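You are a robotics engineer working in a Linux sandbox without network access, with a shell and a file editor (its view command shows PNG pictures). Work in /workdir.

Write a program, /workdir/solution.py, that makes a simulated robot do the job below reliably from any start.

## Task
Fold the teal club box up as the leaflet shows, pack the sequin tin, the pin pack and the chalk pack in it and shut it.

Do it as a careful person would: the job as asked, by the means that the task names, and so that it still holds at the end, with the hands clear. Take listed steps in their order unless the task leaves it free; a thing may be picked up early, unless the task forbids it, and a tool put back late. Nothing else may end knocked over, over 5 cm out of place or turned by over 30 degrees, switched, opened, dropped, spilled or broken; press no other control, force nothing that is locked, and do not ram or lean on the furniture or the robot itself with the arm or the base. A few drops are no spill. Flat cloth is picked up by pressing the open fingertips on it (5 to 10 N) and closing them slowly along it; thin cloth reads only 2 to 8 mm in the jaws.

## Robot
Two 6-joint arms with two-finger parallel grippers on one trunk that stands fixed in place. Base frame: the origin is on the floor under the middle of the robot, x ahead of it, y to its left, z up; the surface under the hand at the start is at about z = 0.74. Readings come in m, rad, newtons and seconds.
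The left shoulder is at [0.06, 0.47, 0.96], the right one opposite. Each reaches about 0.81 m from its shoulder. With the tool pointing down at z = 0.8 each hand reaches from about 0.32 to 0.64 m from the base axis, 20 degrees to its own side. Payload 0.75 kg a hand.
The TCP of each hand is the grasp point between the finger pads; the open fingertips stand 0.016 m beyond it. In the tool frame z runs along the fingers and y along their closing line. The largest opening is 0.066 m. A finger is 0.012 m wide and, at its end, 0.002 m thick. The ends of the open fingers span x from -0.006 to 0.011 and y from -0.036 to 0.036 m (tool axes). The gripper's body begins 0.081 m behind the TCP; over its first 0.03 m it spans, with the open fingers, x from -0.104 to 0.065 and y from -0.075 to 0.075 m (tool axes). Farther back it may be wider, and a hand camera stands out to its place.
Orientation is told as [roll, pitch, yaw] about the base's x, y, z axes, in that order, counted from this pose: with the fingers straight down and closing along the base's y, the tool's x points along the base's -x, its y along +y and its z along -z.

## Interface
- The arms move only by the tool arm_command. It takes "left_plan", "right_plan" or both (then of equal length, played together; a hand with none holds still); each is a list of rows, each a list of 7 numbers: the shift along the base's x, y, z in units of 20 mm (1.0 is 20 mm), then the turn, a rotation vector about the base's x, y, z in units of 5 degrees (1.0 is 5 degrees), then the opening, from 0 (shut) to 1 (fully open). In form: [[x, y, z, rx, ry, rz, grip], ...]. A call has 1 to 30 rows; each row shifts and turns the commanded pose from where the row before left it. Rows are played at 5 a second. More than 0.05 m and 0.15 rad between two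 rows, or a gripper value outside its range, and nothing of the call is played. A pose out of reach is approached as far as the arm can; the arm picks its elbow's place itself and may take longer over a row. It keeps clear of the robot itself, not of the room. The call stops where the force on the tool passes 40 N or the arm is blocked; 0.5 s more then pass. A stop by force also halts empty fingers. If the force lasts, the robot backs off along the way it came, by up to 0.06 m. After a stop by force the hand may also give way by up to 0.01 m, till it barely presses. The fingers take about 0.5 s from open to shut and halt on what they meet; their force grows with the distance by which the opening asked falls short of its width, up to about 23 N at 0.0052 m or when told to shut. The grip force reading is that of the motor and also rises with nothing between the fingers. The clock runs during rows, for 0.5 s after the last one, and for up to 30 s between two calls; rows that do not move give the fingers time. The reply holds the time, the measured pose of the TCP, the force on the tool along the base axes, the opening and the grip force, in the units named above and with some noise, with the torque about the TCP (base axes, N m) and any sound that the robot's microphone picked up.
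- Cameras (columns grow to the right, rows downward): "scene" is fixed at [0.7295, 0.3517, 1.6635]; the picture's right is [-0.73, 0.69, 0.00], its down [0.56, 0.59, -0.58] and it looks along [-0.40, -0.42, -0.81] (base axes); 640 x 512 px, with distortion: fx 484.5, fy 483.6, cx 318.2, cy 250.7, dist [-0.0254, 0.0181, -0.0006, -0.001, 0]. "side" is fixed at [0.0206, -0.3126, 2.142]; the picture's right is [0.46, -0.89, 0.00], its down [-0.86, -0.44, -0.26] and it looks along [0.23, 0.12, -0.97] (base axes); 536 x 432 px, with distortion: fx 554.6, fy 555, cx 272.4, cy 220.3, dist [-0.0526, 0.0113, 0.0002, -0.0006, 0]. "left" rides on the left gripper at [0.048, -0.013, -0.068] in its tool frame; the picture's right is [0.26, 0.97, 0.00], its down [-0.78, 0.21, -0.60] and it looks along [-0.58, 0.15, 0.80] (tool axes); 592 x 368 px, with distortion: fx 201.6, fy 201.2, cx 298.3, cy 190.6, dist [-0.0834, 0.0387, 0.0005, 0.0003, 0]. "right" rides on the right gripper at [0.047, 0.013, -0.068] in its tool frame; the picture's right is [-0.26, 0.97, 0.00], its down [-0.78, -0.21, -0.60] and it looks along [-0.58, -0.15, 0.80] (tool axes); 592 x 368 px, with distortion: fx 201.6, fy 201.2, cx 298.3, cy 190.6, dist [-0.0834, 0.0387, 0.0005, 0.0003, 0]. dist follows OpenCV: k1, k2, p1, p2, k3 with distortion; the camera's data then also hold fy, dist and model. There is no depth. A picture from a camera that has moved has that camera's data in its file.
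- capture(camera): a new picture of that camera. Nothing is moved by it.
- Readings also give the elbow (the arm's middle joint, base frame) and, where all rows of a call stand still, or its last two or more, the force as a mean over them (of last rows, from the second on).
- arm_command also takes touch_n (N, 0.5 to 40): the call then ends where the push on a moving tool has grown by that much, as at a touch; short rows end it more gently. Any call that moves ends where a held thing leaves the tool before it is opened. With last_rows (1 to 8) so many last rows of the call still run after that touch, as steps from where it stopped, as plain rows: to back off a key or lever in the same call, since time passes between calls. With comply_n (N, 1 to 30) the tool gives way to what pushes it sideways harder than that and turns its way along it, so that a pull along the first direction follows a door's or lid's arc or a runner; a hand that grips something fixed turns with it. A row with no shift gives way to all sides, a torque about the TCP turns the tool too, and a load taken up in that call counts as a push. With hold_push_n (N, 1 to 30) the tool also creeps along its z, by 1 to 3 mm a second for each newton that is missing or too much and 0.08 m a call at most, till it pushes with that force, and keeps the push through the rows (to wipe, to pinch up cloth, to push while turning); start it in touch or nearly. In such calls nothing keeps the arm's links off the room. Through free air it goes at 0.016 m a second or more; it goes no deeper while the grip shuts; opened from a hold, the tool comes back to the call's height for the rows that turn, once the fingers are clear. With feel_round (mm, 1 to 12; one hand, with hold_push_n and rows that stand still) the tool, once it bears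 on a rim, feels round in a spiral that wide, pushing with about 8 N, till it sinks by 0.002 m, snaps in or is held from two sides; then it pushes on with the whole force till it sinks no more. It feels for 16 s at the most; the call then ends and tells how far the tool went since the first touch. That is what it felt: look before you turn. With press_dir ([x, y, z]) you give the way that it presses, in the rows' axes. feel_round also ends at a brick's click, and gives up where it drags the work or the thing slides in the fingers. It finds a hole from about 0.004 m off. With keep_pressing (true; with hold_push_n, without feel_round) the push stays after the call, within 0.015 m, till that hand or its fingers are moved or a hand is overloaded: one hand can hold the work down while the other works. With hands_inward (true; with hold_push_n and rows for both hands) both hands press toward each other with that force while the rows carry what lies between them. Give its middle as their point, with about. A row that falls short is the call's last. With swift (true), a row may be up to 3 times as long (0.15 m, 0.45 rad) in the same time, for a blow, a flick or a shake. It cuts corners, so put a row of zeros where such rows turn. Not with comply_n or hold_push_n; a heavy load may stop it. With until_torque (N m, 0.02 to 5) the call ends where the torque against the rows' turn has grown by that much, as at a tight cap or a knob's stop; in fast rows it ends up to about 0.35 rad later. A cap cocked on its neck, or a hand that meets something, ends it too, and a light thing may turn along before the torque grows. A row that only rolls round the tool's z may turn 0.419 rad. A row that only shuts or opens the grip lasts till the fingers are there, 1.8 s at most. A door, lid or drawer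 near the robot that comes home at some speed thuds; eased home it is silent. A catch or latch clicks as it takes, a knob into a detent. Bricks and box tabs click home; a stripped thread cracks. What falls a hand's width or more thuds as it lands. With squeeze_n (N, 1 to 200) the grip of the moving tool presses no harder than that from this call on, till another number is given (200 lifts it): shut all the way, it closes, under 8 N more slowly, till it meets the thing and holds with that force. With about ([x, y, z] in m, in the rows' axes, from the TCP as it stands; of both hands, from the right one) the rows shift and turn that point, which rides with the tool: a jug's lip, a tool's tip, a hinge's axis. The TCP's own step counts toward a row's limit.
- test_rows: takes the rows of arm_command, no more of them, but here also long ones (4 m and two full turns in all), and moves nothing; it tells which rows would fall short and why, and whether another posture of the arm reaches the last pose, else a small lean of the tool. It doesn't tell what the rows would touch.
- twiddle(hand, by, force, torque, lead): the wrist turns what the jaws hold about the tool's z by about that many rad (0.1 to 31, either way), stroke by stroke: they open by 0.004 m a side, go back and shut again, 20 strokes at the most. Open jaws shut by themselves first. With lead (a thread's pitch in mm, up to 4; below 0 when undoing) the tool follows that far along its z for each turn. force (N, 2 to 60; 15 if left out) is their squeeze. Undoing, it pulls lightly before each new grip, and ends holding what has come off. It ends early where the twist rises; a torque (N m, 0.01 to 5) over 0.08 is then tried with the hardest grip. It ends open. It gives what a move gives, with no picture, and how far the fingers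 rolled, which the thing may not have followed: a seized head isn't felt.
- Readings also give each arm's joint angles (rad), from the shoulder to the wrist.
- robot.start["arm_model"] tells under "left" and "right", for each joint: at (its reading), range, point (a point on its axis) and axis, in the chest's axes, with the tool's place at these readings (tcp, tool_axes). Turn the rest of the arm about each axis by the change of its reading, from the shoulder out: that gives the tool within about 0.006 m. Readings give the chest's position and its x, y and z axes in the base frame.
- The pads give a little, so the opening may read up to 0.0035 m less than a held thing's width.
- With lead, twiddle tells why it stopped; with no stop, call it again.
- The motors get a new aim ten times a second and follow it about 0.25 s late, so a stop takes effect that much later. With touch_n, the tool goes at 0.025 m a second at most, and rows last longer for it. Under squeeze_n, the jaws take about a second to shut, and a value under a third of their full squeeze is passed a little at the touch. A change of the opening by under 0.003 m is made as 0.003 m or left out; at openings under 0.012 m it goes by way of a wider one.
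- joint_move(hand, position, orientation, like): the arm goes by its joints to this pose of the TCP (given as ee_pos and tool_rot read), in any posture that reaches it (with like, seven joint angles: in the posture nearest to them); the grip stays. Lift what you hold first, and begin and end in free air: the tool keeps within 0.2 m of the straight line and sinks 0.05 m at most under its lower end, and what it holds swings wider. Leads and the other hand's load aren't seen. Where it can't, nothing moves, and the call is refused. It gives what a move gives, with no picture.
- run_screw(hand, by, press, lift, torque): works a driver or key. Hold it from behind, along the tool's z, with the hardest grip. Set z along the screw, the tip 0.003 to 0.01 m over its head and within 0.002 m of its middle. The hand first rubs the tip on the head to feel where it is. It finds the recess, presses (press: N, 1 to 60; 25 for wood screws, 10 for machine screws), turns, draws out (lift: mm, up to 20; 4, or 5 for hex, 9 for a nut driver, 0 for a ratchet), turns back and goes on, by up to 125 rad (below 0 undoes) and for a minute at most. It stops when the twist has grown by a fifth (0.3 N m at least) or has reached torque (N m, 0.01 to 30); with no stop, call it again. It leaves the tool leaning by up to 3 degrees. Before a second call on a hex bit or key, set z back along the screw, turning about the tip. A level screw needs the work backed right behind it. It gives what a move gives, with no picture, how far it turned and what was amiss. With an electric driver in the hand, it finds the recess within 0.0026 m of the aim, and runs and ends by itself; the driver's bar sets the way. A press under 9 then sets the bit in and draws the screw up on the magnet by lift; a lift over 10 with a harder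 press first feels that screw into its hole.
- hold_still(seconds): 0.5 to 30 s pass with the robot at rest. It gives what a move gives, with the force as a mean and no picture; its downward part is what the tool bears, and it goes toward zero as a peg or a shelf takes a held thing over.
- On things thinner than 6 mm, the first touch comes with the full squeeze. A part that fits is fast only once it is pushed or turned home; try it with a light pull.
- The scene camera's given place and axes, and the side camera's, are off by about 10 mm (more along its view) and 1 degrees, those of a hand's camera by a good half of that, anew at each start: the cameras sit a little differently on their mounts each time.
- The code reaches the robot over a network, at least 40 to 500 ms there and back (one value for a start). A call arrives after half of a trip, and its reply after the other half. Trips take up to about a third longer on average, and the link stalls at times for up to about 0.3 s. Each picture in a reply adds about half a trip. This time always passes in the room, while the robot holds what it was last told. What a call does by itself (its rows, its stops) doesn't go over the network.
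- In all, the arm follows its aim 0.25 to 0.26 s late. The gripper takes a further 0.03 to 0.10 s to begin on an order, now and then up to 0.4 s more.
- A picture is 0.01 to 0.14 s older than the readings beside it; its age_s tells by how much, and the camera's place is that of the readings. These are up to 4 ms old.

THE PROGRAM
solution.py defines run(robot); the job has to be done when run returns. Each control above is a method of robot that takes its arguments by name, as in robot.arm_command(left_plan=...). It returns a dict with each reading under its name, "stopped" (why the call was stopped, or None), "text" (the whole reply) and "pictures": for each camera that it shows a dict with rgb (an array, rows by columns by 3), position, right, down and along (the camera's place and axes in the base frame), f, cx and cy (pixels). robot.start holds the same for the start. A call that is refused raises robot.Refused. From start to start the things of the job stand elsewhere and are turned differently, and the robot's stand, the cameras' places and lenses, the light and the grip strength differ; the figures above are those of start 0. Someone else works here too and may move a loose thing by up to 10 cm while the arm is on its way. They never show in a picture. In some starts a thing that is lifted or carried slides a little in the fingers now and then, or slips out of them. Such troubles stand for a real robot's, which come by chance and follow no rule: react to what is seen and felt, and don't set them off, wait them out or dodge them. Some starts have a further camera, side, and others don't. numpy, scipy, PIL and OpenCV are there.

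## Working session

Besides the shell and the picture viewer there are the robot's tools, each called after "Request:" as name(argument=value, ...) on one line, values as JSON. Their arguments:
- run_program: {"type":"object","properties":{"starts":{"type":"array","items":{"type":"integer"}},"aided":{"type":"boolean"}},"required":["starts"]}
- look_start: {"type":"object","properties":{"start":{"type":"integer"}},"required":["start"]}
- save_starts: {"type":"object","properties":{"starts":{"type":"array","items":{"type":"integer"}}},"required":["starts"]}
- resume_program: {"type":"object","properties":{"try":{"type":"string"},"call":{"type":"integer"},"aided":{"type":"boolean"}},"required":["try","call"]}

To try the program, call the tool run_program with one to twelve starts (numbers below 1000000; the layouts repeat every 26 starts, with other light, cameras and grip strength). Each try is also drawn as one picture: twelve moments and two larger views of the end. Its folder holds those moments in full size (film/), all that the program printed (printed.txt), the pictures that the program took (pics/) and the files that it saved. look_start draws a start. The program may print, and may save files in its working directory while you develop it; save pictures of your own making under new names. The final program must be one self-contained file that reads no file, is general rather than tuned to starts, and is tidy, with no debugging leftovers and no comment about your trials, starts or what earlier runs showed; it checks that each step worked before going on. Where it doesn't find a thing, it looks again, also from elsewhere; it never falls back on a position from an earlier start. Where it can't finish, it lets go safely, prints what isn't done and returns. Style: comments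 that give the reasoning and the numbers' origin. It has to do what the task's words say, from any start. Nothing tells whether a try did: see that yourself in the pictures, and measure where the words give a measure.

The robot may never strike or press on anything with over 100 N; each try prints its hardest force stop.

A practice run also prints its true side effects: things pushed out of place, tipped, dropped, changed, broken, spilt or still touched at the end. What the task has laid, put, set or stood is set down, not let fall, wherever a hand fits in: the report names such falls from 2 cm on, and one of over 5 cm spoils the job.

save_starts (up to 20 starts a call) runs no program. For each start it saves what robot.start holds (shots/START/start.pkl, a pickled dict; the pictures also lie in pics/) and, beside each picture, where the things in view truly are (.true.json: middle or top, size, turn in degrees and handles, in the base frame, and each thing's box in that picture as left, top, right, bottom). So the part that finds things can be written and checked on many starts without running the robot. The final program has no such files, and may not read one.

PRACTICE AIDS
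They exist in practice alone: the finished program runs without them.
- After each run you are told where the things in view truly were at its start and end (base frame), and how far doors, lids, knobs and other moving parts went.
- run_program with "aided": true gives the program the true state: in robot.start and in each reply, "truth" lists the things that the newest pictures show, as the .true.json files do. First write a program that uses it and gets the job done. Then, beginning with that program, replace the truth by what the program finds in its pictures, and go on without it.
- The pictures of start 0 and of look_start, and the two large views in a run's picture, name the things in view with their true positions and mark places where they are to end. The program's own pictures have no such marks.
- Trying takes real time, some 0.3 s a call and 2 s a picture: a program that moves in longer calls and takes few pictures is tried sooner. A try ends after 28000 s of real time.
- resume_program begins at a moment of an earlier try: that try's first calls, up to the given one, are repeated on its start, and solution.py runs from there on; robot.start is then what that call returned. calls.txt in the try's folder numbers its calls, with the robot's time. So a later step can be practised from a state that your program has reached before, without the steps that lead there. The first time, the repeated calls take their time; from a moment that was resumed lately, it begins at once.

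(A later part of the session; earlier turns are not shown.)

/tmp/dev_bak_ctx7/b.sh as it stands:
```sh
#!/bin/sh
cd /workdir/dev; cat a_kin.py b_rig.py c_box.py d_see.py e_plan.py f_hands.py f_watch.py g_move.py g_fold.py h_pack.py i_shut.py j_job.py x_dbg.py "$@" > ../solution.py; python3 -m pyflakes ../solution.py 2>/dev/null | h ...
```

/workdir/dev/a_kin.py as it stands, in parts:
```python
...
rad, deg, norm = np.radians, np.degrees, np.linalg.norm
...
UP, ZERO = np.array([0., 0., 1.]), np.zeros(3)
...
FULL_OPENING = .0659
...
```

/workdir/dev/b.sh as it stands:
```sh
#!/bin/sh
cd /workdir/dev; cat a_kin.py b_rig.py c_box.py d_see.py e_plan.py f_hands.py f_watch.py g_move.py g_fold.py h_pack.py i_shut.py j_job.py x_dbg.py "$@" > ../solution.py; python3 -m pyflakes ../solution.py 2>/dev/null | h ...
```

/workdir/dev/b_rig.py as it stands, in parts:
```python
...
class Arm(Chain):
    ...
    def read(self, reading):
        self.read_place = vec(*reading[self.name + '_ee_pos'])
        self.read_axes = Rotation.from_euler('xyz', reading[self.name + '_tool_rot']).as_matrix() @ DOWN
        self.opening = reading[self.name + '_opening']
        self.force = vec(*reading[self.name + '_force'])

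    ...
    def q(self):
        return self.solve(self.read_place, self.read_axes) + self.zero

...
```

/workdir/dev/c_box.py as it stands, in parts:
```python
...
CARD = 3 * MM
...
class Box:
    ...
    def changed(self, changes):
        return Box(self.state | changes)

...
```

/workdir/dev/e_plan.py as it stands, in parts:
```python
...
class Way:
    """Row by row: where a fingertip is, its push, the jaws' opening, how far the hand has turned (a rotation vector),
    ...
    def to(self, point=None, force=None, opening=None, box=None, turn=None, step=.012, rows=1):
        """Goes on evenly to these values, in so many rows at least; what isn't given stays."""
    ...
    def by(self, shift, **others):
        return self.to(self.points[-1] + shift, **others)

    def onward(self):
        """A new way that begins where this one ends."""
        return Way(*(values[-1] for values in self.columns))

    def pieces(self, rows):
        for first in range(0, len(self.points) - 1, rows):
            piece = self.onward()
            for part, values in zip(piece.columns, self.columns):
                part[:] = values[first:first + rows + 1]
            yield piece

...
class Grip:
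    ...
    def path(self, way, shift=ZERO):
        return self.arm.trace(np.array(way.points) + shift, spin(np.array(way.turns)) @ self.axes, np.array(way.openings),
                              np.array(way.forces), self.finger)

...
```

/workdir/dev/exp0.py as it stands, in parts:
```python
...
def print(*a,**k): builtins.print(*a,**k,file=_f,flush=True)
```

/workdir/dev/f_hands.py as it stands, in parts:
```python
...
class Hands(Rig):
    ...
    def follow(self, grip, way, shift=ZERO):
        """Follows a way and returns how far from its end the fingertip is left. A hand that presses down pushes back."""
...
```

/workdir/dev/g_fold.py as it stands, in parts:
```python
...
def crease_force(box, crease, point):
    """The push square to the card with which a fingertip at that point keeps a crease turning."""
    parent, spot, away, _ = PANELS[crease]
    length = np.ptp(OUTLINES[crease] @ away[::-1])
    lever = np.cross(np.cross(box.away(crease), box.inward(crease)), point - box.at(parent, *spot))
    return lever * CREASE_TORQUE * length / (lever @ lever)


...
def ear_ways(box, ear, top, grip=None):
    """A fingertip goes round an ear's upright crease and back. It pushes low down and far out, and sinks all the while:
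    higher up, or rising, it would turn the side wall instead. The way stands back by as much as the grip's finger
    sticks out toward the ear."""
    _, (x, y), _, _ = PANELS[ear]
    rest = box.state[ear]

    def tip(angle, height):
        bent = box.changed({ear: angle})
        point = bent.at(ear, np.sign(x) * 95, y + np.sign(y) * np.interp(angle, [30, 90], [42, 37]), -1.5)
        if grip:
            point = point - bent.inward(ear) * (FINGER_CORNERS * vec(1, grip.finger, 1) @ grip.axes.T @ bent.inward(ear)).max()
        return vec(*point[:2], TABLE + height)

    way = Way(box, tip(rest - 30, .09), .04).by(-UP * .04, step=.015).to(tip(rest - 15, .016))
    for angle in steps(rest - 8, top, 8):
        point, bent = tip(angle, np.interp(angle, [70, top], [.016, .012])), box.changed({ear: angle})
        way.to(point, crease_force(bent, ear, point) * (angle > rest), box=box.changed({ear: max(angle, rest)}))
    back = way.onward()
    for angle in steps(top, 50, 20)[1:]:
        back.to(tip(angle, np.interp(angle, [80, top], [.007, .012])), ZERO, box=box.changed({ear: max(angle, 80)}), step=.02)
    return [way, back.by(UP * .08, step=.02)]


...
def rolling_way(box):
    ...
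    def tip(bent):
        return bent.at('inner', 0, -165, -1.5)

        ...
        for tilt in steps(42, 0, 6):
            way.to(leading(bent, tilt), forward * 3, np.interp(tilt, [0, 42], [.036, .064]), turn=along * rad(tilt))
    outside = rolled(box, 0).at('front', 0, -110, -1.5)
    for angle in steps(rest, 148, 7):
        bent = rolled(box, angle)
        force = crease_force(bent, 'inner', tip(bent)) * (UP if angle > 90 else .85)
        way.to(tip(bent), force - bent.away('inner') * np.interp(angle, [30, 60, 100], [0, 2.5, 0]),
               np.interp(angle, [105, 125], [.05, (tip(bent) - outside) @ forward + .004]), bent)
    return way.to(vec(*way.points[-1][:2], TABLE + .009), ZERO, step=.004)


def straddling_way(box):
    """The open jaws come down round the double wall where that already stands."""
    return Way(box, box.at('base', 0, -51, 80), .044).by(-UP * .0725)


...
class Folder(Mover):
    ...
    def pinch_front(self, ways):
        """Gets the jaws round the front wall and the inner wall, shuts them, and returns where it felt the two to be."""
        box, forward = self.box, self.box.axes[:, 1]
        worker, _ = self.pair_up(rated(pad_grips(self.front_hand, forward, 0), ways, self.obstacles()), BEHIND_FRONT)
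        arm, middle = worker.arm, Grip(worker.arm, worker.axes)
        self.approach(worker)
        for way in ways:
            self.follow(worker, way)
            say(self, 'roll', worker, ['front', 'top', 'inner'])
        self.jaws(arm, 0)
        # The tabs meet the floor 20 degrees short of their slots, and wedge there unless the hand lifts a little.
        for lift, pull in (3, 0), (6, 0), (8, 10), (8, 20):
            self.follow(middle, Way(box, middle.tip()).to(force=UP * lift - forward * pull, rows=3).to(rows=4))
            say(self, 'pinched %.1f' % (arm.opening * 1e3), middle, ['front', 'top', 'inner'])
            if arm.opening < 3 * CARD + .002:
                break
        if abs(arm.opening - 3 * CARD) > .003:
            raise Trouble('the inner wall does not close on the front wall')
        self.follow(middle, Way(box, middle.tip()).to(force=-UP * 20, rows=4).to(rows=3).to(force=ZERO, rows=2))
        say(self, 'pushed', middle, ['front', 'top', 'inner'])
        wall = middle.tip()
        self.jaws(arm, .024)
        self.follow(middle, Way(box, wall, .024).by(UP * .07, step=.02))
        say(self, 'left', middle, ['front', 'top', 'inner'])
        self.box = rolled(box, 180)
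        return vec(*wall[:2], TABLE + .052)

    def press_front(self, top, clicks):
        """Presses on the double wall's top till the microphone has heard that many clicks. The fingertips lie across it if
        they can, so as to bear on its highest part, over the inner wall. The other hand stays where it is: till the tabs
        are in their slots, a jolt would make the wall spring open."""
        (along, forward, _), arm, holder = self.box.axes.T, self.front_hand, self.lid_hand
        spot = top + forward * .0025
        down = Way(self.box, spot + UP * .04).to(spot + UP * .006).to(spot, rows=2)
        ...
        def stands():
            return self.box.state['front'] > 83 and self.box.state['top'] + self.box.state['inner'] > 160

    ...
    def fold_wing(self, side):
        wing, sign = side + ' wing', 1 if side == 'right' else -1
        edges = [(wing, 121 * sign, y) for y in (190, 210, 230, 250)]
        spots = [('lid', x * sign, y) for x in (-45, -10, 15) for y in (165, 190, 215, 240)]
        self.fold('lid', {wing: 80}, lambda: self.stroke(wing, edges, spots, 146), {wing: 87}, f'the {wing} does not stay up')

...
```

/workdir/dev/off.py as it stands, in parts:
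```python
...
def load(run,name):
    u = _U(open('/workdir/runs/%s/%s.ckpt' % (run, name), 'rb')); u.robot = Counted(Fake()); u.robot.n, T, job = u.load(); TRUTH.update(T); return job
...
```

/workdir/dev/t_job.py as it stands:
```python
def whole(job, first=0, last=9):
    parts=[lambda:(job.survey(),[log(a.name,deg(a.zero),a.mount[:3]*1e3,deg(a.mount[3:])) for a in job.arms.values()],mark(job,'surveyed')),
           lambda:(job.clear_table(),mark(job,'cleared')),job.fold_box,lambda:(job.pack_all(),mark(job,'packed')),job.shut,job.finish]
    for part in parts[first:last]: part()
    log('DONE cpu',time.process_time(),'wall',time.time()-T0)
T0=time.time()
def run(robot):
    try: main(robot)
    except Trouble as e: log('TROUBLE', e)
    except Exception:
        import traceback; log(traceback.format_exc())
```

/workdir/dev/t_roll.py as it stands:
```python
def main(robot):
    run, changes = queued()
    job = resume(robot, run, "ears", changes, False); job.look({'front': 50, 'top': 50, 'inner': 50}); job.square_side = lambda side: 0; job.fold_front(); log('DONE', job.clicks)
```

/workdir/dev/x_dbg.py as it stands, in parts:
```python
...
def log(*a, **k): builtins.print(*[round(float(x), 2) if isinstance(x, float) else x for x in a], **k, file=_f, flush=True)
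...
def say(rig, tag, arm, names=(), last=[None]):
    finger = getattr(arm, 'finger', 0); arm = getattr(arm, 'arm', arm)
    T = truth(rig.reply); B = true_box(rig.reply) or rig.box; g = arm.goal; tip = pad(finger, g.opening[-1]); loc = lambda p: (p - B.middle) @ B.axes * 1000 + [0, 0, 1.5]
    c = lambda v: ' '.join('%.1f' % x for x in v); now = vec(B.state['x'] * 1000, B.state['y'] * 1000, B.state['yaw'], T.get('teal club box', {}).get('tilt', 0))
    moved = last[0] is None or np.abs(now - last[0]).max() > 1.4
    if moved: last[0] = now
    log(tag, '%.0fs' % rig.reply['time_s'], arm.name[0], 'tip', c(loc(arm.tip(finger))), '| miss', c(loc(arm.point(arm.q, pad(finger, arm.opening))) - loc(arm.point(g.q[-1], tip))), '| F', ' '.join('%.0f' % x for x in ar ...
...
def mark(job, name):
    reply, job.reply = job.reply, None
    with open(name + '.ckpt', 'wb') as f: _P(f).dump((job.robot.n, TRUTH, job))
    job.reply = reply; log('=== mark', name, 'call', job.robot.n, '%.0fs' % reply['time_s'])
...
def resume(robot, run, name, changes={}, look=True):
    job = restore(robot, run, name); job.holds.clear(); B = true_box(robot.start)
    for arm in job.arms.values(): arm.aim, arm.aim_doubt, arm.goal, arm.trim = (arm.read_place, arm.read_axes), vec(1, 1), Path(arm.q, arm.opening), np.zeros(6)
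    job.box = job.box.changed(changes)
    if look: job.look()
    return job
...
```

Request:
resume_program(try="066_start110", call=330, aided=true)

```text
start 110: the program ran to its end; ended at 960 s after 94 calls; force stops 0; side effects: none; picture: runs/070_start110/film.png
truly, at the start (base frame, m): teal club box middle [0.354, -0.23, 0.741], turned 9.0 degrees; sequin tin middle [0.244, -0.599, 0.75], turned -111.0 degrees; teal club box inside top [0.354, -0.229, 0.743], turned 9.0 degrees; pin pack middle [0.48, -0.476, 0.75], turned -53.0 degrees; chalk pack middle [0.343, 0.277, 0.749], turned -100.0 degrees; teal club box lid middle [0.321, -0.027, 0.741], turned to 0.0 degrees (shut 90.0, open 0.0); teal club box left lid wing middle [0.221, -0.04, 0.741], turned to 0.0 degrees (shut 90.0, open 0.0); teal club box lid flap middle [0.305, 0.068, 0.741], turned to 0.0 degrees (shut 90.0, open 0.0); teal club box back wall middle [0.337, -0.126, 0.741], turned to -0.0 degrees (shut 90.0, open 0.0); teal club box left back ear middle [0.228, -0.144, 0.741], turned to 0.0 degrees (shut 90.0, open 0.0); teal club box right lid wing middle [0.42, -0.007, 0.741], turned to 0.0 degrees (shut 90.0, open 0.0); teal club box right back ear middle [0.446, -0.109, 0.741], turned to 0.0 degrees (shut 90.0, open 0.0); teal club box left side middle [0.245, -0.248, 0.741], turned to 0.0 degrees (shut 90.0, open 0.0); teal club box right side middle [0.464, -0.212, 0.741], turned to 0.0 degrees (shut 90.0, open 0.0); teal club box inner wall middle [0.38, -0.388, 0.741], turned to 0.0 degrees (shut 90.0, open 0.0); teal club box wall top middle [0.376, -0.362, 0.741], turned to -0.0 degrees (shut 90.0, open 0.0)
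truly, at the end (base frame, m): teal club box middle [0.406, -0.064, 0.741], turned 1.0 degrees; sequin tin middle [0.244, -0.599, 0.75], turned -111.0 degrees; teal club box inside top [0.406, -0.062, 0.743], turned 1.0 degrees; pin pack middle [0.48, -0.476, 0.75], turned -53.0 degrees; chalk pack middle [0.361, 0.332, 0.749], turned -180.0 degrees; teal club box wall top middle [0.407, -0.142, 0.79], turned to 81.6 degrees (shut 90.0, open 0.0); teal club box right side middle [0.493, -0.062, 0.766], turned to 88.8 degrees (shut 90.0, open 0.0); teal club box right front ear middle [0.465, -0.141, 0.766], turned to 89.6 degrees (shut 90.0, open 0.0); teal club box right back ear middle [0.465, 0.015, 0.766], turned to 89.9 degrees (shut 90.0, open 0.0); teal club box inner wall middle [0.407, -0.138, 0.767], turned to 97.5 degrees (shut 90.0, open 0.0); teal club box right lid wing middle [0.504, 0.147, 0.742], turned to 0.0 degrees (shut 90.0, open 0.0); teal club box front wall middle [0.407, -0.145, 0.766], turned to 89.5 degrees (shut 90.0, open 0.0); teal club box lid middle [0.403, 0.143, 0.741], turned to 0.0 degrees (shut 90.0, open 0.0); teal club box back wall middle [0.405, 0.042, 0.741], turned to -0.0 degrees (shut 90.0, open 0.0); teal club box left back ear middle [0.345, 0.015, 0.766], turned to 88.3 degrees (shut 90.0, open 0.0); teal club box left side middle [0.319, -0.065, 0.766], turned to 88.8 degrees (shut 90.0, open 0.0)
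truly, parts that move: teal club box lid turns from 90 (shut) to 0 (open) degrees: 0 at the start, 0 to 0 on the way, 0 at the end; teal club box left lid wing turns from 90 (shut) to 0 (open) degrees: 0 at the start, 0 to 0 on the way, 0 at the end; teal club box lid flap turns from 90 (shut) to 0 (open) degrees: 0 at the start, 0 to 0 on the way, 0 at the end; teal club box back wall turns from 90 (shut) to 0 (open) degrees: -0 at the start, -0 to -0 on the way, -0 at the end; teal club box left back ear turns from 90 (shut) to 0 (open) degrees: 0 at the start, 0 to 88.3 on the way, 88.3 at the end; teal club box right lid wing turns from 90 (shut) to 0 (open) degrees: 0 at the start, 0 to 0 on the way, 0 at the end; teal club box right back ear turns from 90 (shut) to 0 (open) degrees: 0 at the start, 0 to 89.9 on the way, 89.9 at the end; teal club box left side turns from 90 (shut) to 0 (open) degrees: 0 at the start, 0 to 90.3 on the way, 88.8 at the end
```

```bash
cd /workdir/runs; cat 070_start110/out.txt | grep -v "^fit\|^confirm\|^item\|^hold" | cut -c1-200
```

```text
Q '062_start110',{'front':51,'top':50,'inner':50,'right side':88,'left side':88,'y':-.064}
box c246 792s q87 401 -63 0.7 (-4 0 0.0) front 55 top 51 inner 58/63 rs 87 rfe 72/86 rbe 87 ls 87 lfe 94/84 lbe 87
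box c252 799s q84 401 -64 0.8 (-4 0 0.1) inner 57/63 rfe 72/86 ls 86
pair 1 333 1.16 right 1.0 0.16 49.64
roll 819s r tip -8.8 -57.7 5.7 | miss -4.2 0.7 -3.3 | F -3 0 1 | 88.4 69.7 91.8
pinched 8.2 822s r tip -7.8 -76.4 4.8 | miss 0.1 0.0 0.2 | F 1 1 -1 | 89.9 70.8 109.4
pushed 825s r tip -7.7 -76.4 4.6 | miss 0.0 -0.1 -0.1 | F 1 1 1 | 89.9 71.4 108.8
left 827s r tip -8.2 -76.4 73.1 | miss -0.5 0.0 -1.5 | F -0 -1 -1 | 89.8 69.7 108.5
presser 11 0.69 0.0
pressed 16 834s r tip -8.2 -74.3 53.7 | miss -0.5 -0.4 1.7 | F -2 -3 19 | 89.8 69.8 108.2
pressed 22 836s r tip -8.1 -74.3 53.7 | miss -0.4 -0.4 1.7 | F -1 -2 25 | 89.8 69.9 108.1
pressed 27 837s r tip -8.1 -74.3 53.6 | miss -0.3 -0.4 1.6 | F -2 -1 30 | 89.7 69.9 108.0
box c276 848s q85 402 -64 0.7 (-4 0 -0.0) front 55 top 55/51 inner 57/64 rs 88 rfe 89/86 ls 86 lfe 90/84
box c282 856s q88 401 -65 0.7 (-4 -0 0.1) inner 57/64 ls 87
pair 1 323 1.16 right 1.0 0.16 49.64
roll 877s r tip -8.3 -58.1 6.9 | miss -4.0 0.9 -2.1 | F -1 1 1 | 88.4 70.6 91.3
pinched 8.2 880s r tip -7.8 -76.5 5.6 | miss -0.1 -0.0 0.2 | F 1 0 -1 | 90.0 70.2 109.9
pushed 882s r tip -7.8 -76.5 5.5 | miss 0.0 -0.0 -0.1 | F 0 0 -1 | 89.9 70.9 109.2
left 885s r tip -9.9 -78.1 75.3 | miss -2.0 -1.5 -0.1 | F 0 -0 -2 | 89.8 69.7 108.5
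presser 11 0.69 0.0
pressed 16 892s r tip -9.0 -75.4 53.6 | miss -1.2 -1.3 1.7 | F -3 -3 20 | 89.8 69.8 108.2
pressed 22 893s r tip -8.9 -75.3 53.5 | miss -1.1 -1.3 1.6 | F -2 -3 27 | 89.8 69.9 108.1
pressed 27 895s r tip -8.8 -75.5 53.4 | miss -1.0 -1.3 1.5 | F -2 -2 32 | 89.8 69.9 108.0
box c306 906s q85 401 -64 0.8 (-4 0 0.0) front 54 top 54 inner 58/65 rs 88 rfe 89/86 ls 87 lfe 90/85
box c312 914s q86 402 -64 0.9 (-4 -0 0.2) inner 58/65 ls 87
pair 1 327 1.16 right 1.0 0.16 49.64
roll 935s r tip -6.7 -57.4 7.2 | miss -2.7 1.3 -1.8 | F 0 -0 1 | 88.4 70.2 90.8
pinched 8.2 938s r tip -6.1 -76.7 5.8 | miss -0.0 -0.0 0.1 | F 0 -0 -2 | 90.0 71.7 108.5
pushed 940s r tip -6.1 -76.8 5.7 | miss 0.1 -0.1 -0.1 | F -0 -0 -0 | 89.9 72.6 107.6
left 943s r tip -6.9 -76.7 74.8 | miss -0.4 0.1 -0.9 | F -1 1 -2 | 89.7 73.2 105.6
presser 11 0.68 0.0
pressed 16 949s r tip -6.6 -73.7 52.6 | miss -0.1 0.6 0.6 | F -0 -1 16 | 89.6 81.4 97.7 heard: click, click
box c334 960s q86 402 -63 0.7 (-4 0 -0.2) front 92 top 82 inner 98 rs 88 rfe 89 ls 89 lfe 90/85
DONE 2
```

```bash
cd /workdir/dev; python3 - <<'E'
s=open('g_fold.py').read()
a=s.index("        self.follow(middle, Way(box, middle.tip()).to(force=-UP * 20"); b=s.index("        say(self, 'left', middle")
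s=s[:a]+'''        wall = middle.tip()
        # Let go now, the inner wall would spring off the slots. So the inner finger alone holds it to the ears and drags
        # it down, till the tabs are caught in the slots' mouths.
        drag = Way(box, worker.tip(), arm.opening).to(force=-forward * 18, opening=0., rows=1).to(rows=2).to(opening=.02, rows=3)
        self.follow(worker, drag)
        say(self, 'pulled', worker, ['front', 'top', 'inner'])
        for push in 8, 16, 24:
            drag = drag.onward().to(force=-forward * 18 - UP * push, rows=2).to(rows=2)
            self.follow(worker, drag)
            say(self, 'dragged %d' % push, worker, ['front', 'top', 'inner'])
        self.follow(worker, drag.onward().to(force=-forward * 6, rows=2).to(force=ZERO, rows=2))
        self.follow(middle, Way(box, middle.tip(), .02).to(wall, opening=.024, rows=2).by(UP * .07, step=.02))
'''+s[b:]
s=s.replace("TABLE + .009), ZERO, step=.004)","TABLE + .012), ZERO, step=.004)").replace(".044).by(-UP * .0725)",".044).by(-UP * .0695)")
open('g_fold.py','w').write(s)
E
./b.sh t_job.py t_roll.py; C="{'front':51,'top':50,'inner':50,'right side':88,'left side':88,'y':-.064}"
printf "%s\n" "'062_start110',$C" > queue.txt
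```

```text
(no output)
```

Request:
resume_program(try="066_start110", call=330, aided=true)

```text
start 110: the program ran to its end; ended at 844 s after 33 calls; force stops 0; side effects: none; picture: runs/071_start110/film.png
truly, at the start (base frame, m): teal club box middle [0.354, -0.23, 0.741], turned 9.0 degrees; sequin tin middle [0.244, -0.599, 0.75], turned -111.0 degrees; teal club box inside top [0.354, -0.229, 0.743], turned 9.0 degrees; pin pack middle [0.48, -0.476, 0.75], turned -53.0 degrees; chalk pack middle [0.343, 0.277, 0.749], turned -100.0 degrees; teal club box lid middle [0.321, -0.027, 0.741], turned to 0.0 degrees (shut 90.0, open 0.0); teal club box left lid wing middle [0.221, -0.04, 0.741], turned to 0.0 degrees (shut 90.0, open 0.0); teal club box lid flap middle [0.305, 0.068, 0.741], turned to 0.0 degrees (shut 90.0, open 0.0); teal club box back wall middle [0.337, -0.126, 0.741], turned to -0.0 degrees (shut 90.0, open 0.0); teal club box left back ear middle [0.228, -0.144, 0.741], turned to 0.0 degrees (shut 90.0, open 0.0); teal club box right lid wing middle [0.42, -0.007, 0.741], turned to 0.0 degrees (shut 90.0, open 0.0); teal club box right back ear middle [0.446, -0.109, 0.741], turned to 0.0 degrees (shut 90.0, open 0.0); teal club box left side middle [0.245, -0.248, 0.741], turned to 0.0 degrees (shut 90.0, open 0.0); teal club box right side middle [0.464, -0.212, 0.741], turned to 0.0 degrees (shut 90.0, open 0.0); teal club box inner wall middle [0.38, -0.388, 0.741], turned to 0.0 degrees (shut 90.0, open 0.0); teal club box wall top middle [0.376, -0.362, 0.741], turned to -0.0 degrees (shut 90.0, open 0.0)
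truly, at the end (base frame, m): teal club box middle [0.405, -0.07, 0.742], turned 1.0 degrees; sequin tin middle [0.244, -0.599, 0.75], turned -111.0 degrees; teal club box inside top [0.405, -0.069, 0.743], turned 1.0 degrees; pin pack middle [0.48, -0.476, 0.75], turned -53.0 degrees; chalk pack middle [0.361, 0.332, 0.749], turned -180.0 degrees; teal club box wall top middle [0.406, -0.149, 0.79], turned to 79.9 degrees (shut 90.0, open 0.0); teal club box right side middle [0.492, -0.069, 0.766], turned to 88.7 degrees (shut 90.0, open 0.0); teal club box right front ear middle [0.464, -0.148, 0.766], turned to 89.6 degrees (shut 90.0, open 0.0); teal club box right back ear middle [0.464, 0.009, 0.766], turned to 89.8 degrees (shut 90.0, open 0.0); teal club box inner wall middle [0.406, -0.145, 0.767], turned to 99.1 degrees (shut 90.0, open 0.0); teal club box right lid wing middle [0.503, 0.14, 0.742], turned to 0.0 degrees (shut 90.0, open 0.0); teal club box front wall middle [0.406, -0.152, 0.766], turned to 89.5 degrees (shut 90.0, open 0.0); teal club box lid middle [0.403, 0.136, 0.742], turned to -0.1 degrees (shut 90.0, open 0.0); teal club box back wall middle [0.404, 0.035, 0.742], turned to 0.1 degrees (shut 90.0, open 0.0); teal club box left side middle [0.318, -0.072, 0.766], turned to 88.7 degrees (shut 90.0, open 0.0); teal club box left back ear middle [0.344, 0.008, 0.766], turned to 88.2 degrees (shut 90.0, open 0.0)
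truly, parts that move: teal club box lid turns from 90 (shut) to 0 (open) degrees: 0 at the start, -0.1 to 0 on the way, -0.1 at the end; teal club box left lid wing turns from 90 (shut) to 0 (open) degrees: 0 at the start, 0 to 0 on the way, 0 at the end; teal club box lid flap turns from 90 (shut) to 0 (open) degrees: 0 at the start, 0 to 0 on the way, 0 at the end; teal club box back wall turns from 90 (shut) to 0 (open) degrees: -0 at the start, -0 to 0.1 on the way, 0.1 at the end; teal club box left back ear turns from 90 (shut) to 0 (open) degrees: 0 at the start, 0 to 88.3 on the way, 88.2 at the end; teal club box right lid wing turns from 90 (shut) to 0 (open) degrees: 0 at the start, 0 to 0 on the way, 0 at the end; teal club box right back ear turns from 90 (shut) to 0 (open) degrees: 0 at the start, 0 to 89.9 on the way, 89.8 at the end; teal club box left side turns from 90 (shut) to 0 (open) degrees: 0 at the start, 0 to 88.7 on the way, 88.7 at the end
```

```bash
cd /workdir/runs; cat 071_start110/out.txt | grep -v "^fit\|^confirm\|^item\|^hold" | cut -c1-200
```

```text
Q '062_start110',{'front':51,'top':50,'inner':50,'right side':88,'left side':88,'y':-.064}
box c246 792s q88 401 -63 0.7 (-4 0 0.0) front 55 top 51 inner 58/63 rs 88 rfe 73/86 rbe 87 ls 86 lfe 94/84 lbe 87
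box c252 799s q85 401 -64 0.8 (-4 0 0.1) inner 56/63 rfe 73/86 ls 86
pair 1 332 1.16 right 1.0 0.16 49.45
roll 820s r tip -8.4 -57.8 10.2 | miss -4.2 0.4 -1.8 | F -2 1 3 | 88.5 69.8 91.8
pinched 8.2 823s r tip -7.4 -76.8 8.8 | miss -0.1 0.0 0.2 | F 0 0 -1 | 90.0 70.3 109.8
pulled 825s r tip -7.4 -72.6 7.4 | miss -0.0 -6.1 -1.3 | F -2 15 -4 | 89.8 73.3 106.9 | box 405.2 -70.2 0.7 0.0
dragged 8 826s r tip -7.3 -72.5 7.1 | miss 0.0 -6.0 -1.6 | F -1 15 8 | 89.8 74.6 105.7
dragged 16 828s r tip -7.5 -72.9 4.0 | miss -0.2 -6.4 -4.7 | F 2 16 12 | 89.6 80.3 100.1 heard: click, click
dragged 24 829s r tip -7.6 -72.7 3.6 | miss -0.3 -6.2 -5.1 | F 0 15 19 | 89.6 80.3 100.1
left 832s r tip -9.4 -70.9 78.2 | miss -2.1 -0.3 -0.5 | F -1 0 -2 | 89.5 79.9 99.1
box c273 843s q87 401 -70 0.6 (-4 -0 -0.1) front 91 top 82 inner 98 rs 88 rfe 89 ls 89 lfe 90
DONE 2
```

```bash
cd /workdir/dev; python3 - <<'E'
s=open('g_fold.py').read()
a=s.index("        wall = middle.tip()\n"); b=s.index("        say(self, 'left', middle")
s=s[:a]+'''        # Let go now, the inner wall would spring off the slots. So the inner finger alone holds it to the ears and drags
        # it down, till the tabs are in the slots or at least caught in their mouths.
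        drag = Way(box, worker.tip()).to(force=-forward * 17, rows=3).to(opening=.02, rows=3)
        self.follow(worker, drag.to(force=-forward * 17 - UP * 20, rows=6).to(rows=3))
        say(self, 'dragged', worker, ['front', 'top', 'inner'])
        wall = worker.tip() - forward * 1.5 * CARD
        off = Way(box, middle.tip(), .02, drag.forces[-1]).to(force=ZERO, rows=3)
        self.follow(middle, off.to(wall + UP * .003, opening=.024, rows=2).by(UP * .07, step=.02))
'''+s[b:]
open('g_fold.py','w').write(s)
E
cd ../runs; for d in 062_start*; do echo "## $d"; grep "^touch\|^lift\|^dwell\|slipped over" $d/out.txt | sed 's/| box.*//' | awk '/^touch/{t=$0; l=""} /^lift/{l=$0} /^SETBACK/{print "X " t} /^dwell/{if(t!="")print "  " t; t=""}' | cut -c1-100; done
```

```text
## 062_start104
  touch 290s l tip -132.3 -59.6 -0.6 | miss -0.1 0.6 -0.6 | F -13 -4 2 | 
X touch 356s r tip 133.9 54.3 2.6 | miss -1.3 2.8 2.6 | F 12 5 1 | 
  touch 356s r tip 133.9 54.3 2.6 | miss -1.3 2.8 2.6 | F 12 5 1 | 
  touch 760s l tip 7.4 -183.3 -0.4 | miss 3.1 2.2 -0.3 | F 1 -12 5 | 
## 062_start108
  touch 260s l tip -133.2 -54.4 2.6 | miss 1.4 0.8 2.6 | F -8 -2 9 | 
  touch 323s r tip 133.9 55.1 1.7 | miss -1.0 2.6 1.7 | F 13 6 6 |  
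  touch 668s l tip 4.1 -182.4 2.0 | miss 2.5 -0.3 2.0 | F 2 -14 5 | 
## 062_start110
  touch 212s r tip 130.0 -54.9 1.0 | miss -0.2 -0.1 1.0 | F 12 -2 5 | 
  touch 274s l tip -136.8 56.2 -1.0 | miss 2.8 3.6 -1.0 | F -9 3 1 | 
  touch 611s r tip -7.4 -180.0 0.8 | miss -3.6 1.8 0.8 | F -2 -13 8 | 
## 062_start116
  touch 259s r tip 130.6 -52.8 1.4 | miss 1.2 -0.1 1.4 | F 13 -0 6 | 
  touch 323s l tip -139.1 56.7 -0.1 | miss 1.4 2.2 -0.1 | F -13 5 0 |  
  touch 666s r tip -7.1 -179.5 1.2 | miss -2.2 0.2 1.2 | F -3 -12 4 | 
  touch 1010s l tip -44.5 324.9 0.2 | miss -0.5 -0.6 0.2 | F -1 12 3 | 
  touch 1068s l tip 115.4 251.9 -0.2 | miss 0.4 -0.8 -0.2 | F 12 3 3 | 
  touch 1125s l tip -126.2 253.2 0.1 | miss 0.3 1.3 0.1 | F -13 4 4 | 
## 062_start119
  touch 233s r tip 137.5 -55.5 1.3 | miss -0.7 0.6 1.3 | F 12 -1 5 | 
X touch 295s l tip -129.4 54.5 0.0 | miss 1.5 1.4 0.1 | F -12 5 3 | 
X touch 353s l tip -129.1 55.4 0.1 | miss 2.4 2.0 0.1 | F -12 4 2 | 
  touch 411s l tip -128.7 57.9 -0.1 | miss 2.2 3.8 -0.1 | F -12 5 1 | 
  touch 931s r tip 0.1 -184.1 1.0 | miss -3.0 0.4 1.1 | F -2 -12 5 | 
  touch 1411s l tip -36.3 320.2 -0.2 | miss -1.2 0.1 -0.2 | F -2 12 3 | 
X touch 1462s l tip 126.4 250.3 -0.2 | miss 0.6 2.1 -0.2 | F 13 3 2 | 
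X touch 1507s l tip 125.8 247.1 -0.3 | miss 1.3 -0.2 -0.3 | F 15 0 5 | 
  touch 1507s l tip 125.8 247.1 -0.3 | miss 1.3 -0.2 -0.3 | F 15 0 5 | 
  touch 1593s l tip -117.5 247.4 -0.0 | miss 1.2 1.0 0.0 | F -12 2 5 | 
## 062_start123
  touch 277s l tip -127.5 -64.8 -2.4 | miss 1.7 0.5 -2.3 | F -14 0 4 | 
X touch 342s r tip 137.9 49.1 1.6 | miss -1.0 1.5 1.6 | F 13 4 4 | 
  touch 401s r tip 137.9 52.5 1.4 | miss -0.6 4.6 -2.0 | F 12 5 1 | 
  touch 734s l tip 12.9 -187.8 -1.3 | miss 3.8 0.4 -1.3 | F -0 -11 3 | 
  touch 986s r tip 43.3 317.7 0.7 | miss 0.9 0.4 0.7 | F 2 12 3 | 
X touch 1042s r tip -117.4 244.2 1.1 | miss -0.3 1.7 1.2 | F -13 3 2 | 
X touch 1087s r tip -117.5 244.6 0.8 | miss -0.3 2.3 0.8 | F -14 3 8 | 
X touch 1133s r tip -116.8 242.0 0.9 | miss -0.4 -0.4 0.9 | F -15 -0 6 | 
X touch 1180s r tip -117.2 244.7 1.0 | miss -0.5 1.3 1.0 | F -11 5 3 | 
  touch 1227s r tip -117.5 245.7 1.0 | miss -0.1 2.3 1.0 | F -10 5 3 | 
  touch 1283s r tip 126.5 247.8 1.1 | miss 0.6 2.8 1.1 | F 13 5 4 | 
```

```bash
cd /workdir/runs; grep -n "" 062_start123/out.txt | grep -v "fit \|confirm" | sed -n '/986s/,/1283s/p' | cut -c1-170 | head -42
```

```text
150:touch 986s r tip 43.3 317.7 0.7 | miss 0.9 0.4 0.7 | F 2 12 3 | 
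151:lift 990s r tip 43.2 307.0 28.5 | miss 0.6 -2.4 2.1 | F 1 14 8 | 
152:dwell 1004s r tip 45.0 264.7 27.3 | miss 1.8 -5.3 0.9 | F -1 3 -0 | 120.8
154:box c373 1017s q92 419 133 -185.6 (-7 6 0.9) flap 69 lfe 83/90
155:pair 5 992 0.58 right 0.76 0.8 29.33
156:tight route left 17.24 25.0
158:hold 1032s l tip 48.9 206.9 -1.0 | miss -0.6 -3.4 -4.1 | F -2 2 17 | 
159:touch 1042s r tip -117.4 244.2 1.1 | miss -0.3 1.7 1.2 | F -13 3 2 | 
160:SETBACK the fingertip slipped over the edge
162:box c391 1063s q92 419 135 -185.8 (-7 7 0.9) lfe 82/90 lw 0
163:pair 5 1010 0.58 right 0.76 0.8 29.29
164:tight route left 14.96 25.0
166:hold 1078s l tip 50.4 207.0 -1.0 | miss 0.9 -3.1 -4.0 | F 0 0 18 |  | box 425.9 128.0 173.2 0.0
167:touch 1087s r tip -117.5 244.6 0.8 | miss -0.3 2.3 0.8 | F -14 3 8 | 
168:SETBACK the fingertip slipped over the edge
170:box c409 1109s q93 420 135 -186.1 (-6 7 0.6) lfe 79/90 lw 0
171:pair 4 1024 0.57 right 0.76 0.8 29.21
173:hold 1124s l tip 52.8 208.5 -1.0 | miss 3.6 -0.7 -4.0 | F 4 -3 22 | 
174:touch 1133s r tip -116.8 242.0 0.9 | miss -0.4 -0.4 0.9 | F -15 -0 6 | 
175:SETBACK the fingertip slipped over the edge
177:box c427 1155s q92 421 136 -186.4 (-6 6 0.5) lfe 82/90 lw 0
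178:pair 5 1028 0.57 right 0.77 0.8 29.05
180:hold 1171s l tip 53.3 208.2 -1.1 | miss 3.8 -1.6 -4.2 | F 1 0 18 | 
181:touch 1180s r tip -117.2 244.7 1.0 | miss -0.5 1.3 1.0 | F -11 5 3 | 
182:SETBACK the fingertip slipped over the edge
184:box c445 1202s q91 420 137 -186.5 (-6 6 0.5) lfe 82/90 lw 0
185:pair 5 1032 0.57 right 0.78 0.8 28.89
187:hold 1217s l tip 52.5 208.9 -1.0 | miss 2.7 -1.1 -4.0 | F -1 3 16 |  | box 426.0 130.7 173.0 0.0
188:touch 1227s r tip -117.5 245.7 1.0 | miss -0.1 2.3 1.0 | F -10 5 3 | 
189:lift 1231s r tip -107.7 245.9 27.4 | miss 1.5 2.3 1.0 | F -11 4 4 | 
190:dwell 1246s r tip -50.9 244.0 15.6 | miss 7.6 -0.2 -2.1 | F -4 0 3 | 155.1
192:box c465 1262s q91 420 138 -186.9 (-6 7 0.3) lfe 82/90 lw 90
193:pair 11 2034 -0.64 right 0.76 0.3 14.85
195:hold 1274s l tip -38.0 207.9 -1.3 | miss 1.8 -1.0 -4.3 | F -1 2 16 | 
196:touch 1283s r tip 126.5 247.8 1.1 | miss 0.6 2.8 1.1 | F 13 5 4 | 
```

```bash
cd /workdir/runs; grep -v "fit \|confirm" 062_start119/out.txt | sed -n '/touch 295s/,/dwell/p' | cut -c1-170 | head -20; sed -n 75,140p ../dev/a_kin.py
```

```text
touch 295s l tip -129.4 54.5 0.0 | miss 1.5 1.4 0.1 | F -12 5 3 | 
SETBACK the fingertip slipped over the edge
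box c144 321s q96 411 -62 -9.2 (4 -1 -0.1) ls 0 lfe 0 lbe 0
pair 14 1499 0.24 left 1.0 0.67 30.48
hold 335s r tip 47.1 -1.6 2.8 | miss -1.3 0.3 -0.1 | F -2 -1 22 |  | box 407.6 -59.6 -8.9 0.0
touch 353s l tip -129.1 55.4 0.1 | miss 2.4 2.0 0.1 | F -12 4 2 | 
SETBACK the fingertip slipped over the edge
box c162 379s q97 410 -61 -9.5 (4 -1 -0.3) ls 0/4 lfe 0 lbe 0
pair 15 1503 0.26 left 1.0 0.67 30.92
hold 392s r tip 48.4 -1.3 3.1 | miss -0.4 -0.0 0.1 | F -1 -1 20 | 
touch 411s l tip -128.7 57.9 -0.1 | miss 2.2 3.8 -0.1 | F -12 5 1 | 
lift 415s l tip -113.1 56.7 32.4 | miss 5.9 0.8 1.4 | F -9 2 2 | 
dwell 431s l tip -50.3 57.7 16.2 | miss 1.3 2.5 -1.5 | F -6 1 8 | 156.5
DOWN = np.diag([-1., 1, -1])
FULL_OPENING = .0659
FINGERTIP = vec(.0025, 0, .016)
TIP_HALF = vec(.0066, .0023)
# A finger's corners at its tip and 36 mm behind it, from the tip of its pad.
FINGER_CORNERS = np.array([[x, y, z] for xs, ys, z in (((-6.6, 6.6), (0, 2), 0), ((-17.5, 12.5), (0, 16), -36))
                           for x in xs for y in ys]) * MM

# The servos: stiffness (N m / rad), the band in which friction holds a joint (rad),
# and the sag for each N m of the arm's own weight (rad).
STIFFNESS = vec(74, 220, 245, 62, 88, 12)
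DEAD_BAND = rad([.22, .15, .33, .12, .1, .33])
LOAD_BAND = rad([0, .09, 0, 0, 0, 0])
SAG = rad([0, .14, .15, .6, .5, 0])

# The gripper as balls (x, y, z, radius; mm, tool axes). A finger's y counts from its pad.
FINGER_BALLS = np.array([[2, 2, 11, 4], [2, 4, 0, 7], [1, 8, -18, 11], [-9, 13, -40, 13], [12, 13, -40, 13],
                         [-13, 15, -60, 16], [16, 15, -58, 17]]) * MM
BODY_BALLS = np.array([[-2, y, -88, 21] for y in (-58, -29, 0, 29, 58)]
                      + [[-5, 0, -117, 31], [0, 0, -160, 32], [0, 0, -200, 30], [53, 0, -84, 22],
                         [-50, 0, -123, 15], [-87, -9, -116, 29], [-87, 9, -116, 29]]) * MM
LINK_SHARES = np.linspace(.15, 1, 7)[:, None]
BALL_RADII = np.r_[FINGER_BALLS[:, 3], FINGER_BALLS[:, 3], BODY_BALLS[:, 3], [.03] * 7, [.04] * 7]
FINGERS, TIPS = np.arange(len(BALL_RADII)) < 2 * len(FINGER_BALLS), BALL_RADII < .012


class Chain:
    """Kinematics of one arm. The left arm is the right one's mirror image. All work on arrays of poses."""

    def __init__(self, name):
        self.name = name
        self.mirror = vec(1, -1 if name == 'left' else 1, 1)
        self.shoulder = vec(.06, -.47, .96) * self.mirror

    def links(self, q):
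        """Elbow, wrist, TCP and tool axes for the joint angles q."""
        q = np.moveaxis(np.asarray(q), -1, 0)
        waist = about(2, q[0])
        elbow = (waist @ about(1, q[1] + ELBOW_OFFSET))[..., 2] * UPPER_ARM
        axes = waist @ about(1, q[1] + q[2] - np.pi / 2)
        wrist = elbow + axes[..., 0] * FOREARM
        axes = axes @ about(0, q[3]) @ about(1, q[4]) @ about(0, q[5]) @ FLANGE
        places = [p * self.mirror + self.shoulder for p in (elbow, wrist, wrist + axes[..., 2] * TOOL)]
        return *places, axes * np.outer(self.mirror, self.mirror)

    def pose(self, q):
        return self.links(q)[2:]

    def point(self, q, on_tool=FINGERTIP):
        place, axes = self.pose(q)
        return place + (axes @ np.asarray(on_tool)[..., None])[..., 0]

    def solve(self, place, axes):
        """Joint angles with the elbow up and the wrist bent down; a pose beyond reach gives a straight elbow."""
        axes = axes * np.outer(self.mirror, self.mirror)
        x, y, z = np.moveaxis((place - self.shoulder) * self.mirror - axes[..., 2] * TOOL, -1, 0)
        span = np.clip(np.sqrt(x * x + y * y + z * z), .02, UPPER_ARM + FOREARM - 1e-9)
        q0 = np.arctan2(y, x)
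        q1 = (np.arctan2(np.hypot(x, y), z) - ELBOW_OFFSET
              - np.arccos((UPPER_ARM ** 2 + span ** 2 - FOREARM ** 2) / (2 * UPPER_ARM * span)))
        q2 = ELBOW_OFFSET + np.arccos((span ** 2 - UPPER_ARM ** 2 - FOREARM ** 2) / (2 * UPPER_ARM * FOREARM))
        m = np.swapaxes(about(2, q0) @ about(1, q1 + q2 - np.pi / 2), -1, -2) @ axes @ FLANGE.T
        return np.stack([q0, q1, q2, np.arctan2(m[..., 1, 0], -m[..., 2, 0]), np.arccos(np.clip(m[..., 0, 0], -1, 1)),
                         np.arctan2(m[..., 0, 1], m[..., 0, 2])], -1)

    def torques(self, q, force, on_tool=FINGERTIP):
```

```bash
cd /workdir/runs; grep -v "fit \|confirm" 062_start119/out.txt | sed -n '/mark sides/,/mark ears/p' | cut -c1-190; grep -h "^STOP" 062*/out.txt | cut -c1-110
```

```text
=== mark sides call 183 453s
move 476s r tip -83.2 32.7 26.8 | miss 1.0 -0.6 1.8 | F 1 4 -2 |  | box 397.2 -63.8 0.7 1.0
box c197 492s q90 400 -66 0.5 (3 -2 -0.2) 
item cha 40 [493. 319.   7.] [-12.  -4.   7.] 0
pair 6 1183 1.51 left 0.62 1.0 42.88
hold 507s r tip 2.1 -1.7 3.3 | miss -1.3 0.0 0.3 | F 1 1 20 | 
ear 526s l tip 63.3 52.3 9.6 | miss 3.0 4.3 -2.4 | F -2 3 0 | 138.1 77.4
box c215 543s q85 400 -66 0.4 (3 -2 -0.3) rs 78 rbe 76
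pair 6 1201 1.49 left 0.61 1.0 40.32
hold 553s r tip 0.6 -0.4 3.2 | miss -2.8 1.4 0.2 | F 2 3 20 | 
ear 571s l tip 70.7 48.4 9.8 | miss 3.2 2.4 -2.2 | F -4 4 3 | 171.0 74.2
box c231 589s q91 400 -66 0.5 (3 -2 -0.4) rs 75 rbe 95
pair 7 1448 1.33 left 0.54 1.0 45.79
hold 598s r tip 2.0 -47.8 3.5 | miss -0.9 -1.0 0.5 | F 2 0 20 | 
STOP call 236 stopped in row 29 (left hand): the force on the tool passed its limit at 40 N (the readings are from after the stop); the commande
SETBACK the left hand was stopped
box c247 631s q93 449 -107 -18.6 (4 -2 -0.2) rs 80 ls 89 lbe 0
move 652s r tip -83.1 32.1 25.4 | miss 2.1 0.7 0.4 | F 3 3 -2 |  | box 398.4 -61.4 1.0 1.0
box c259 662s q90 402 -63 0.6 (-7 2 -3.3) 
pair 10 1452 1.48 left 0.74 0.9 41.11
hold 670s r tip -34.4 -43.3 2.7 | miss -2.5 2.7 -0.4 | F 1 3 19 | 
ear 684s l tip -44.6 52.2 11.5 | miss 0.1 0.3 -0.5 | F -1 2 2 | 155.9 81.1
box c274 704s q87 402 -63 0.6 (3 -2 -0.4) ls 81 lbe 87
pair 12 468 1.76 right 1.0 0.87 40.18
hold 728s l tip 2.1 -0.1 2.3 | miss -1.2 1.4 -0.7 | F -2 1 21 | 
ear 741s r tip 60.9 -62.6 10.9 | miss 3.1 -3.8 -1.2 | F -2 -3 2 | 135.6 73.3
box c291 758s q88 401 -63 0.6 (4 -2 -0.4) rs 73 rfe 75
pair 7 449 1.17 right 0.62 1.0 59.51
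hold 767s l tip 5.1 106.3 2.3 | miss 0.7 3.3 -0.7 | F -2 3 22 | 
STOP call 296 stopped in row 9 (right hand): the force on the tool passed its limit at 43 N (the readings are from after the stop); the commande
SETBACK the right hand was stopped
box c306 786s q92 401 -63 0.7 (4 -2 -0.4) ls 90 lfe -31
pair 7 438 1.17 right 0.62 1.0 58.98
hold 795s l tip 4.0 104.1 2.5 | miss -0.5 1.2 -0.5 | F 2 0 21 | 
ear 808s r tip -132.5 -42.4 7.3 | miss -5.5 -8.8 -4.7 | F -15 -8 7 | 4.0 92.2 | box 457.4 -40.0 26.7 0.0
box c321 819s q86 461 -42 26.6 (14 10 5.4) ls 90 lfe 4
move 844s r tip -83.2 32.2 26.4 | miss 0.3 1.7 1.4 | F 2 4 -2 |  | box 397.2 -60.0 1.3 1.0
box c334 855s q93 401 -61 1.1 (-15 -0 0.8) 
pair 10 438 1.34 right 0.63 0.76 42.67
hold 864s l tip -31.4 -1.2 2.0 | miss -0.4 0.1 -1.0 | F 1 -1 19 | 
ear 878s r tip -52.7 -56.7 11.9 | miss -1.7 0.2 -0.1 | F -0 -1 2 | 137.0 83.3
box c349 899s q80 400 -61 0.9 (3 -2 -0.2) ls 84 lfe 75
=== mark ears call 349 899s
STOP call 343 stopped in row 15 (left hand): the force on the tool passed its limit at 42 N (the readings are 
STOP call 361 stopped in row 16 (left hand): the force on the tool passed its limit at 41 N (the readings are 
STOP call 391 stopped in row 13 (left hand): the force on the tool passed its limit at 42 N (the readings are 
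STOP call 422 stopped in row 17 (left hand): the force on the tool passed its limit at 42 N (the readings are 
STOP call 344 stopped in row 12 (left hand): the force on the tool passed its limit at 46 N (the readings are 
STOP call 387 stopped in row 14 (left hand): the force on the tool passed its limit at 44 N (the readings are 
STOP call 429 stopped in row 24 (left hand): the force on the tool passed its limit at 42 N (the readings are 
STOP call 472 stopped in row 17 (left hand): the force on the tool passed its limit at 41 N (the readings are 
STOP call 324 stopped in row 5 (right hand): the force on the tool passed its limit at 41 N (the readings are 
STOP call 306 stopped in row 3 (right hand): the held thing left the tool; the commanded pose is now the measu
STOP call 236 stopped in row 29 (left hand): the force on the tool passed its limit at 40 N (the readings are 
STOP call 296 stopped in row 9 (right hand): the force on the tool passed its limit at 43 N (the readings are 
STOP call 418 stopped in row 28 (right hand): the force on the tool passed its limit at 42 N (the readings are
```

```bash
cd /workdir/dev; cat > v14.py <<'E'
import pickle,sys
for run in sys.argv[1:]:
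  f=open('/workdir/runs/%s/views.pkl'%run,'rb'); out=[]; t=0
  while True:
    try: r=pickle.load(f)
    except EOFError: break
    if r['kind']=='view': t=r['t']
    if r['kind']=='look' and r['found']['left side']>50 and r['found']['right side']>50 and r['found']['front']<10:
        out.append('%4d '%t+' '.join('%s %4.0f/%4.0f'%(''.join(w[0] for w in k.split()),r['found'][k],r['true'][k]) for k in ['right side','right back ear','right front ear','left side','left back ear','left front ear']))
  print(run); print('\n'.join(out[:(9 if '119' in run else 2)]))
E
python3 v14.py 062_start119 062_start104 062_start110 062_start123
```

```text
062_start119
 452 rs   87/  86 rbe  -17/ -16 rfe  -17/ -16 ls   89/  90 lbe  -33/ -31 lfe  -32/ -31
 492 rs   87/  86 rbe  -18/ -16 rfe  -18/ -16 ls   89/  88 lbe  -32/ -31 lfe  -32/ -31
 542 rs   78/  77 rbe   76/  78 rfe  -17/ -16 ls   90/  88 lbe  -32/ -31 lfe  -32/ -31
 588 rs   75/  74 rbe   95/  96 rfe  -17/ -16 ls   90/  88 lbe  -32/ -31 lfe  -32/ -31
 631 rs   80/  80 rbe   95/  95 rfe  -16/ -16 ls   89/  90 lbe    0/  -0 lfe  -31/ -31
 662 rs   80/  80 rbe   95/  95 rfe  -16/ -16 ls   90/  90 lbe    0/  -0 lfe  -31/ -31
 703 rs   80/  80 rbe   95/  95 rfe  -17/ -16 ls   81/  81 lbe   87/  87 lfe  -31/ -31
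 758 rs   73/  73 rbe   95/  95 rfe   75/  75 ls   82/  81 lbe   87/  87 lfe  -31/ -31
 785 rs   74/  73 rbe   95/  95 rfe   75/  75 ls   90/  90 lbe   87/  87 lfe  -31/ -31
062_start104
 447 rs   86/  86 rbe  -15/ -15 rfe  -16/ -15 ls   87/  86 lbe  -14/ -14 lfe  -13/ -14
 484 rs   86/  86 rbe  -16/ -15 rfe  -15/ -15 ls   85/  86 lbe  -15/ -14 lfe  -15/ -14
062_start110
 315 rs   89/  88 rbe  -29/ -28 rfe  -28/ -28 ls   85/  86 lbe  -14/ -15 lfe  -16/ -15
 354 rs   89/  88 rbe  -28/ -28 rfe  -29/ -28 ls   86/  86 lbe  -15/ -15 lfe  -16/ -15
062_start123
 443 rs   85/  86 rbe  -14/ -14 rfe  -15/ -14 ls   87/  86 lbe  -15/ -15 lfe  -15/ -15
 490 rs   85/  86 rbe  -14/ -14 rfe  -14/ -14 ls   86/  86 lbe  -16/ -15 lfe  -15/ -15
```

```bash
cd /workdir/dev; python3 - <<'E'
s=open('g_fold.py').read()
s=s.replace('''    way = Way(box, tip(rest - 30, .09), .04).by(-UP * .04, step=.015).to(tip(rest - 15, .016))
''','''    def opening(angle):
        # The other finger has to come down inside the ear, however far out that stands.
        return np.interp(angle, [-20, 30], [FULL_OPENING, .04])

    way = Way(box, tip(rest - 30, .09), opening(rest - 15)).by(-UP * .04, step=.015).to(tip(rest - 15, .016))
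''').replace('''crease_force(bent, ear, point) * (angle > rest), box=box.changed({ear: max(angle, rest)}))''','''crease_force(bent, ear, point) * (angle > rest), opening(angle), box.changed({ear: max(angle, rest)}))''')
open('g_fold.py','w').write(s)
E
cat > t_pry.py <<'E'
def pry(self, grip, ways, out):
    down, touch, lift, off = ways; N = ['left wing']
    log('axes', (self.box.axes.T @ grip.axes * 100).ravel(), grip.finger, deg(grip.path(down).q[-1]))
    self.follow(grip, down)
    for piece in touch.pieces(5): miss = self.follow(grip, piece); say(self, 'touch', grip, N)
    mark(self, 'touched')
    shift = out * (miss @ out) + UP * miss[2]
    for piece in lift.pieces(2): self.follow(grip, piece, shift); say(self, 'lift %.0f' % piece.boxes[-1].state[N[0]], grip, N)
    raise ValueError
Folder.pry = pry
def main(robot):
    job = resume(robot, '062_start123', 'front', dict(x=.419, y=.133, yaw=-185.6, flap=69)); job.stage = 'lid'; mark(job, 'ready'); job.fold_wing('left')
E
./b.sh t_job.py t_pry.py
```

```text
(no output)
```

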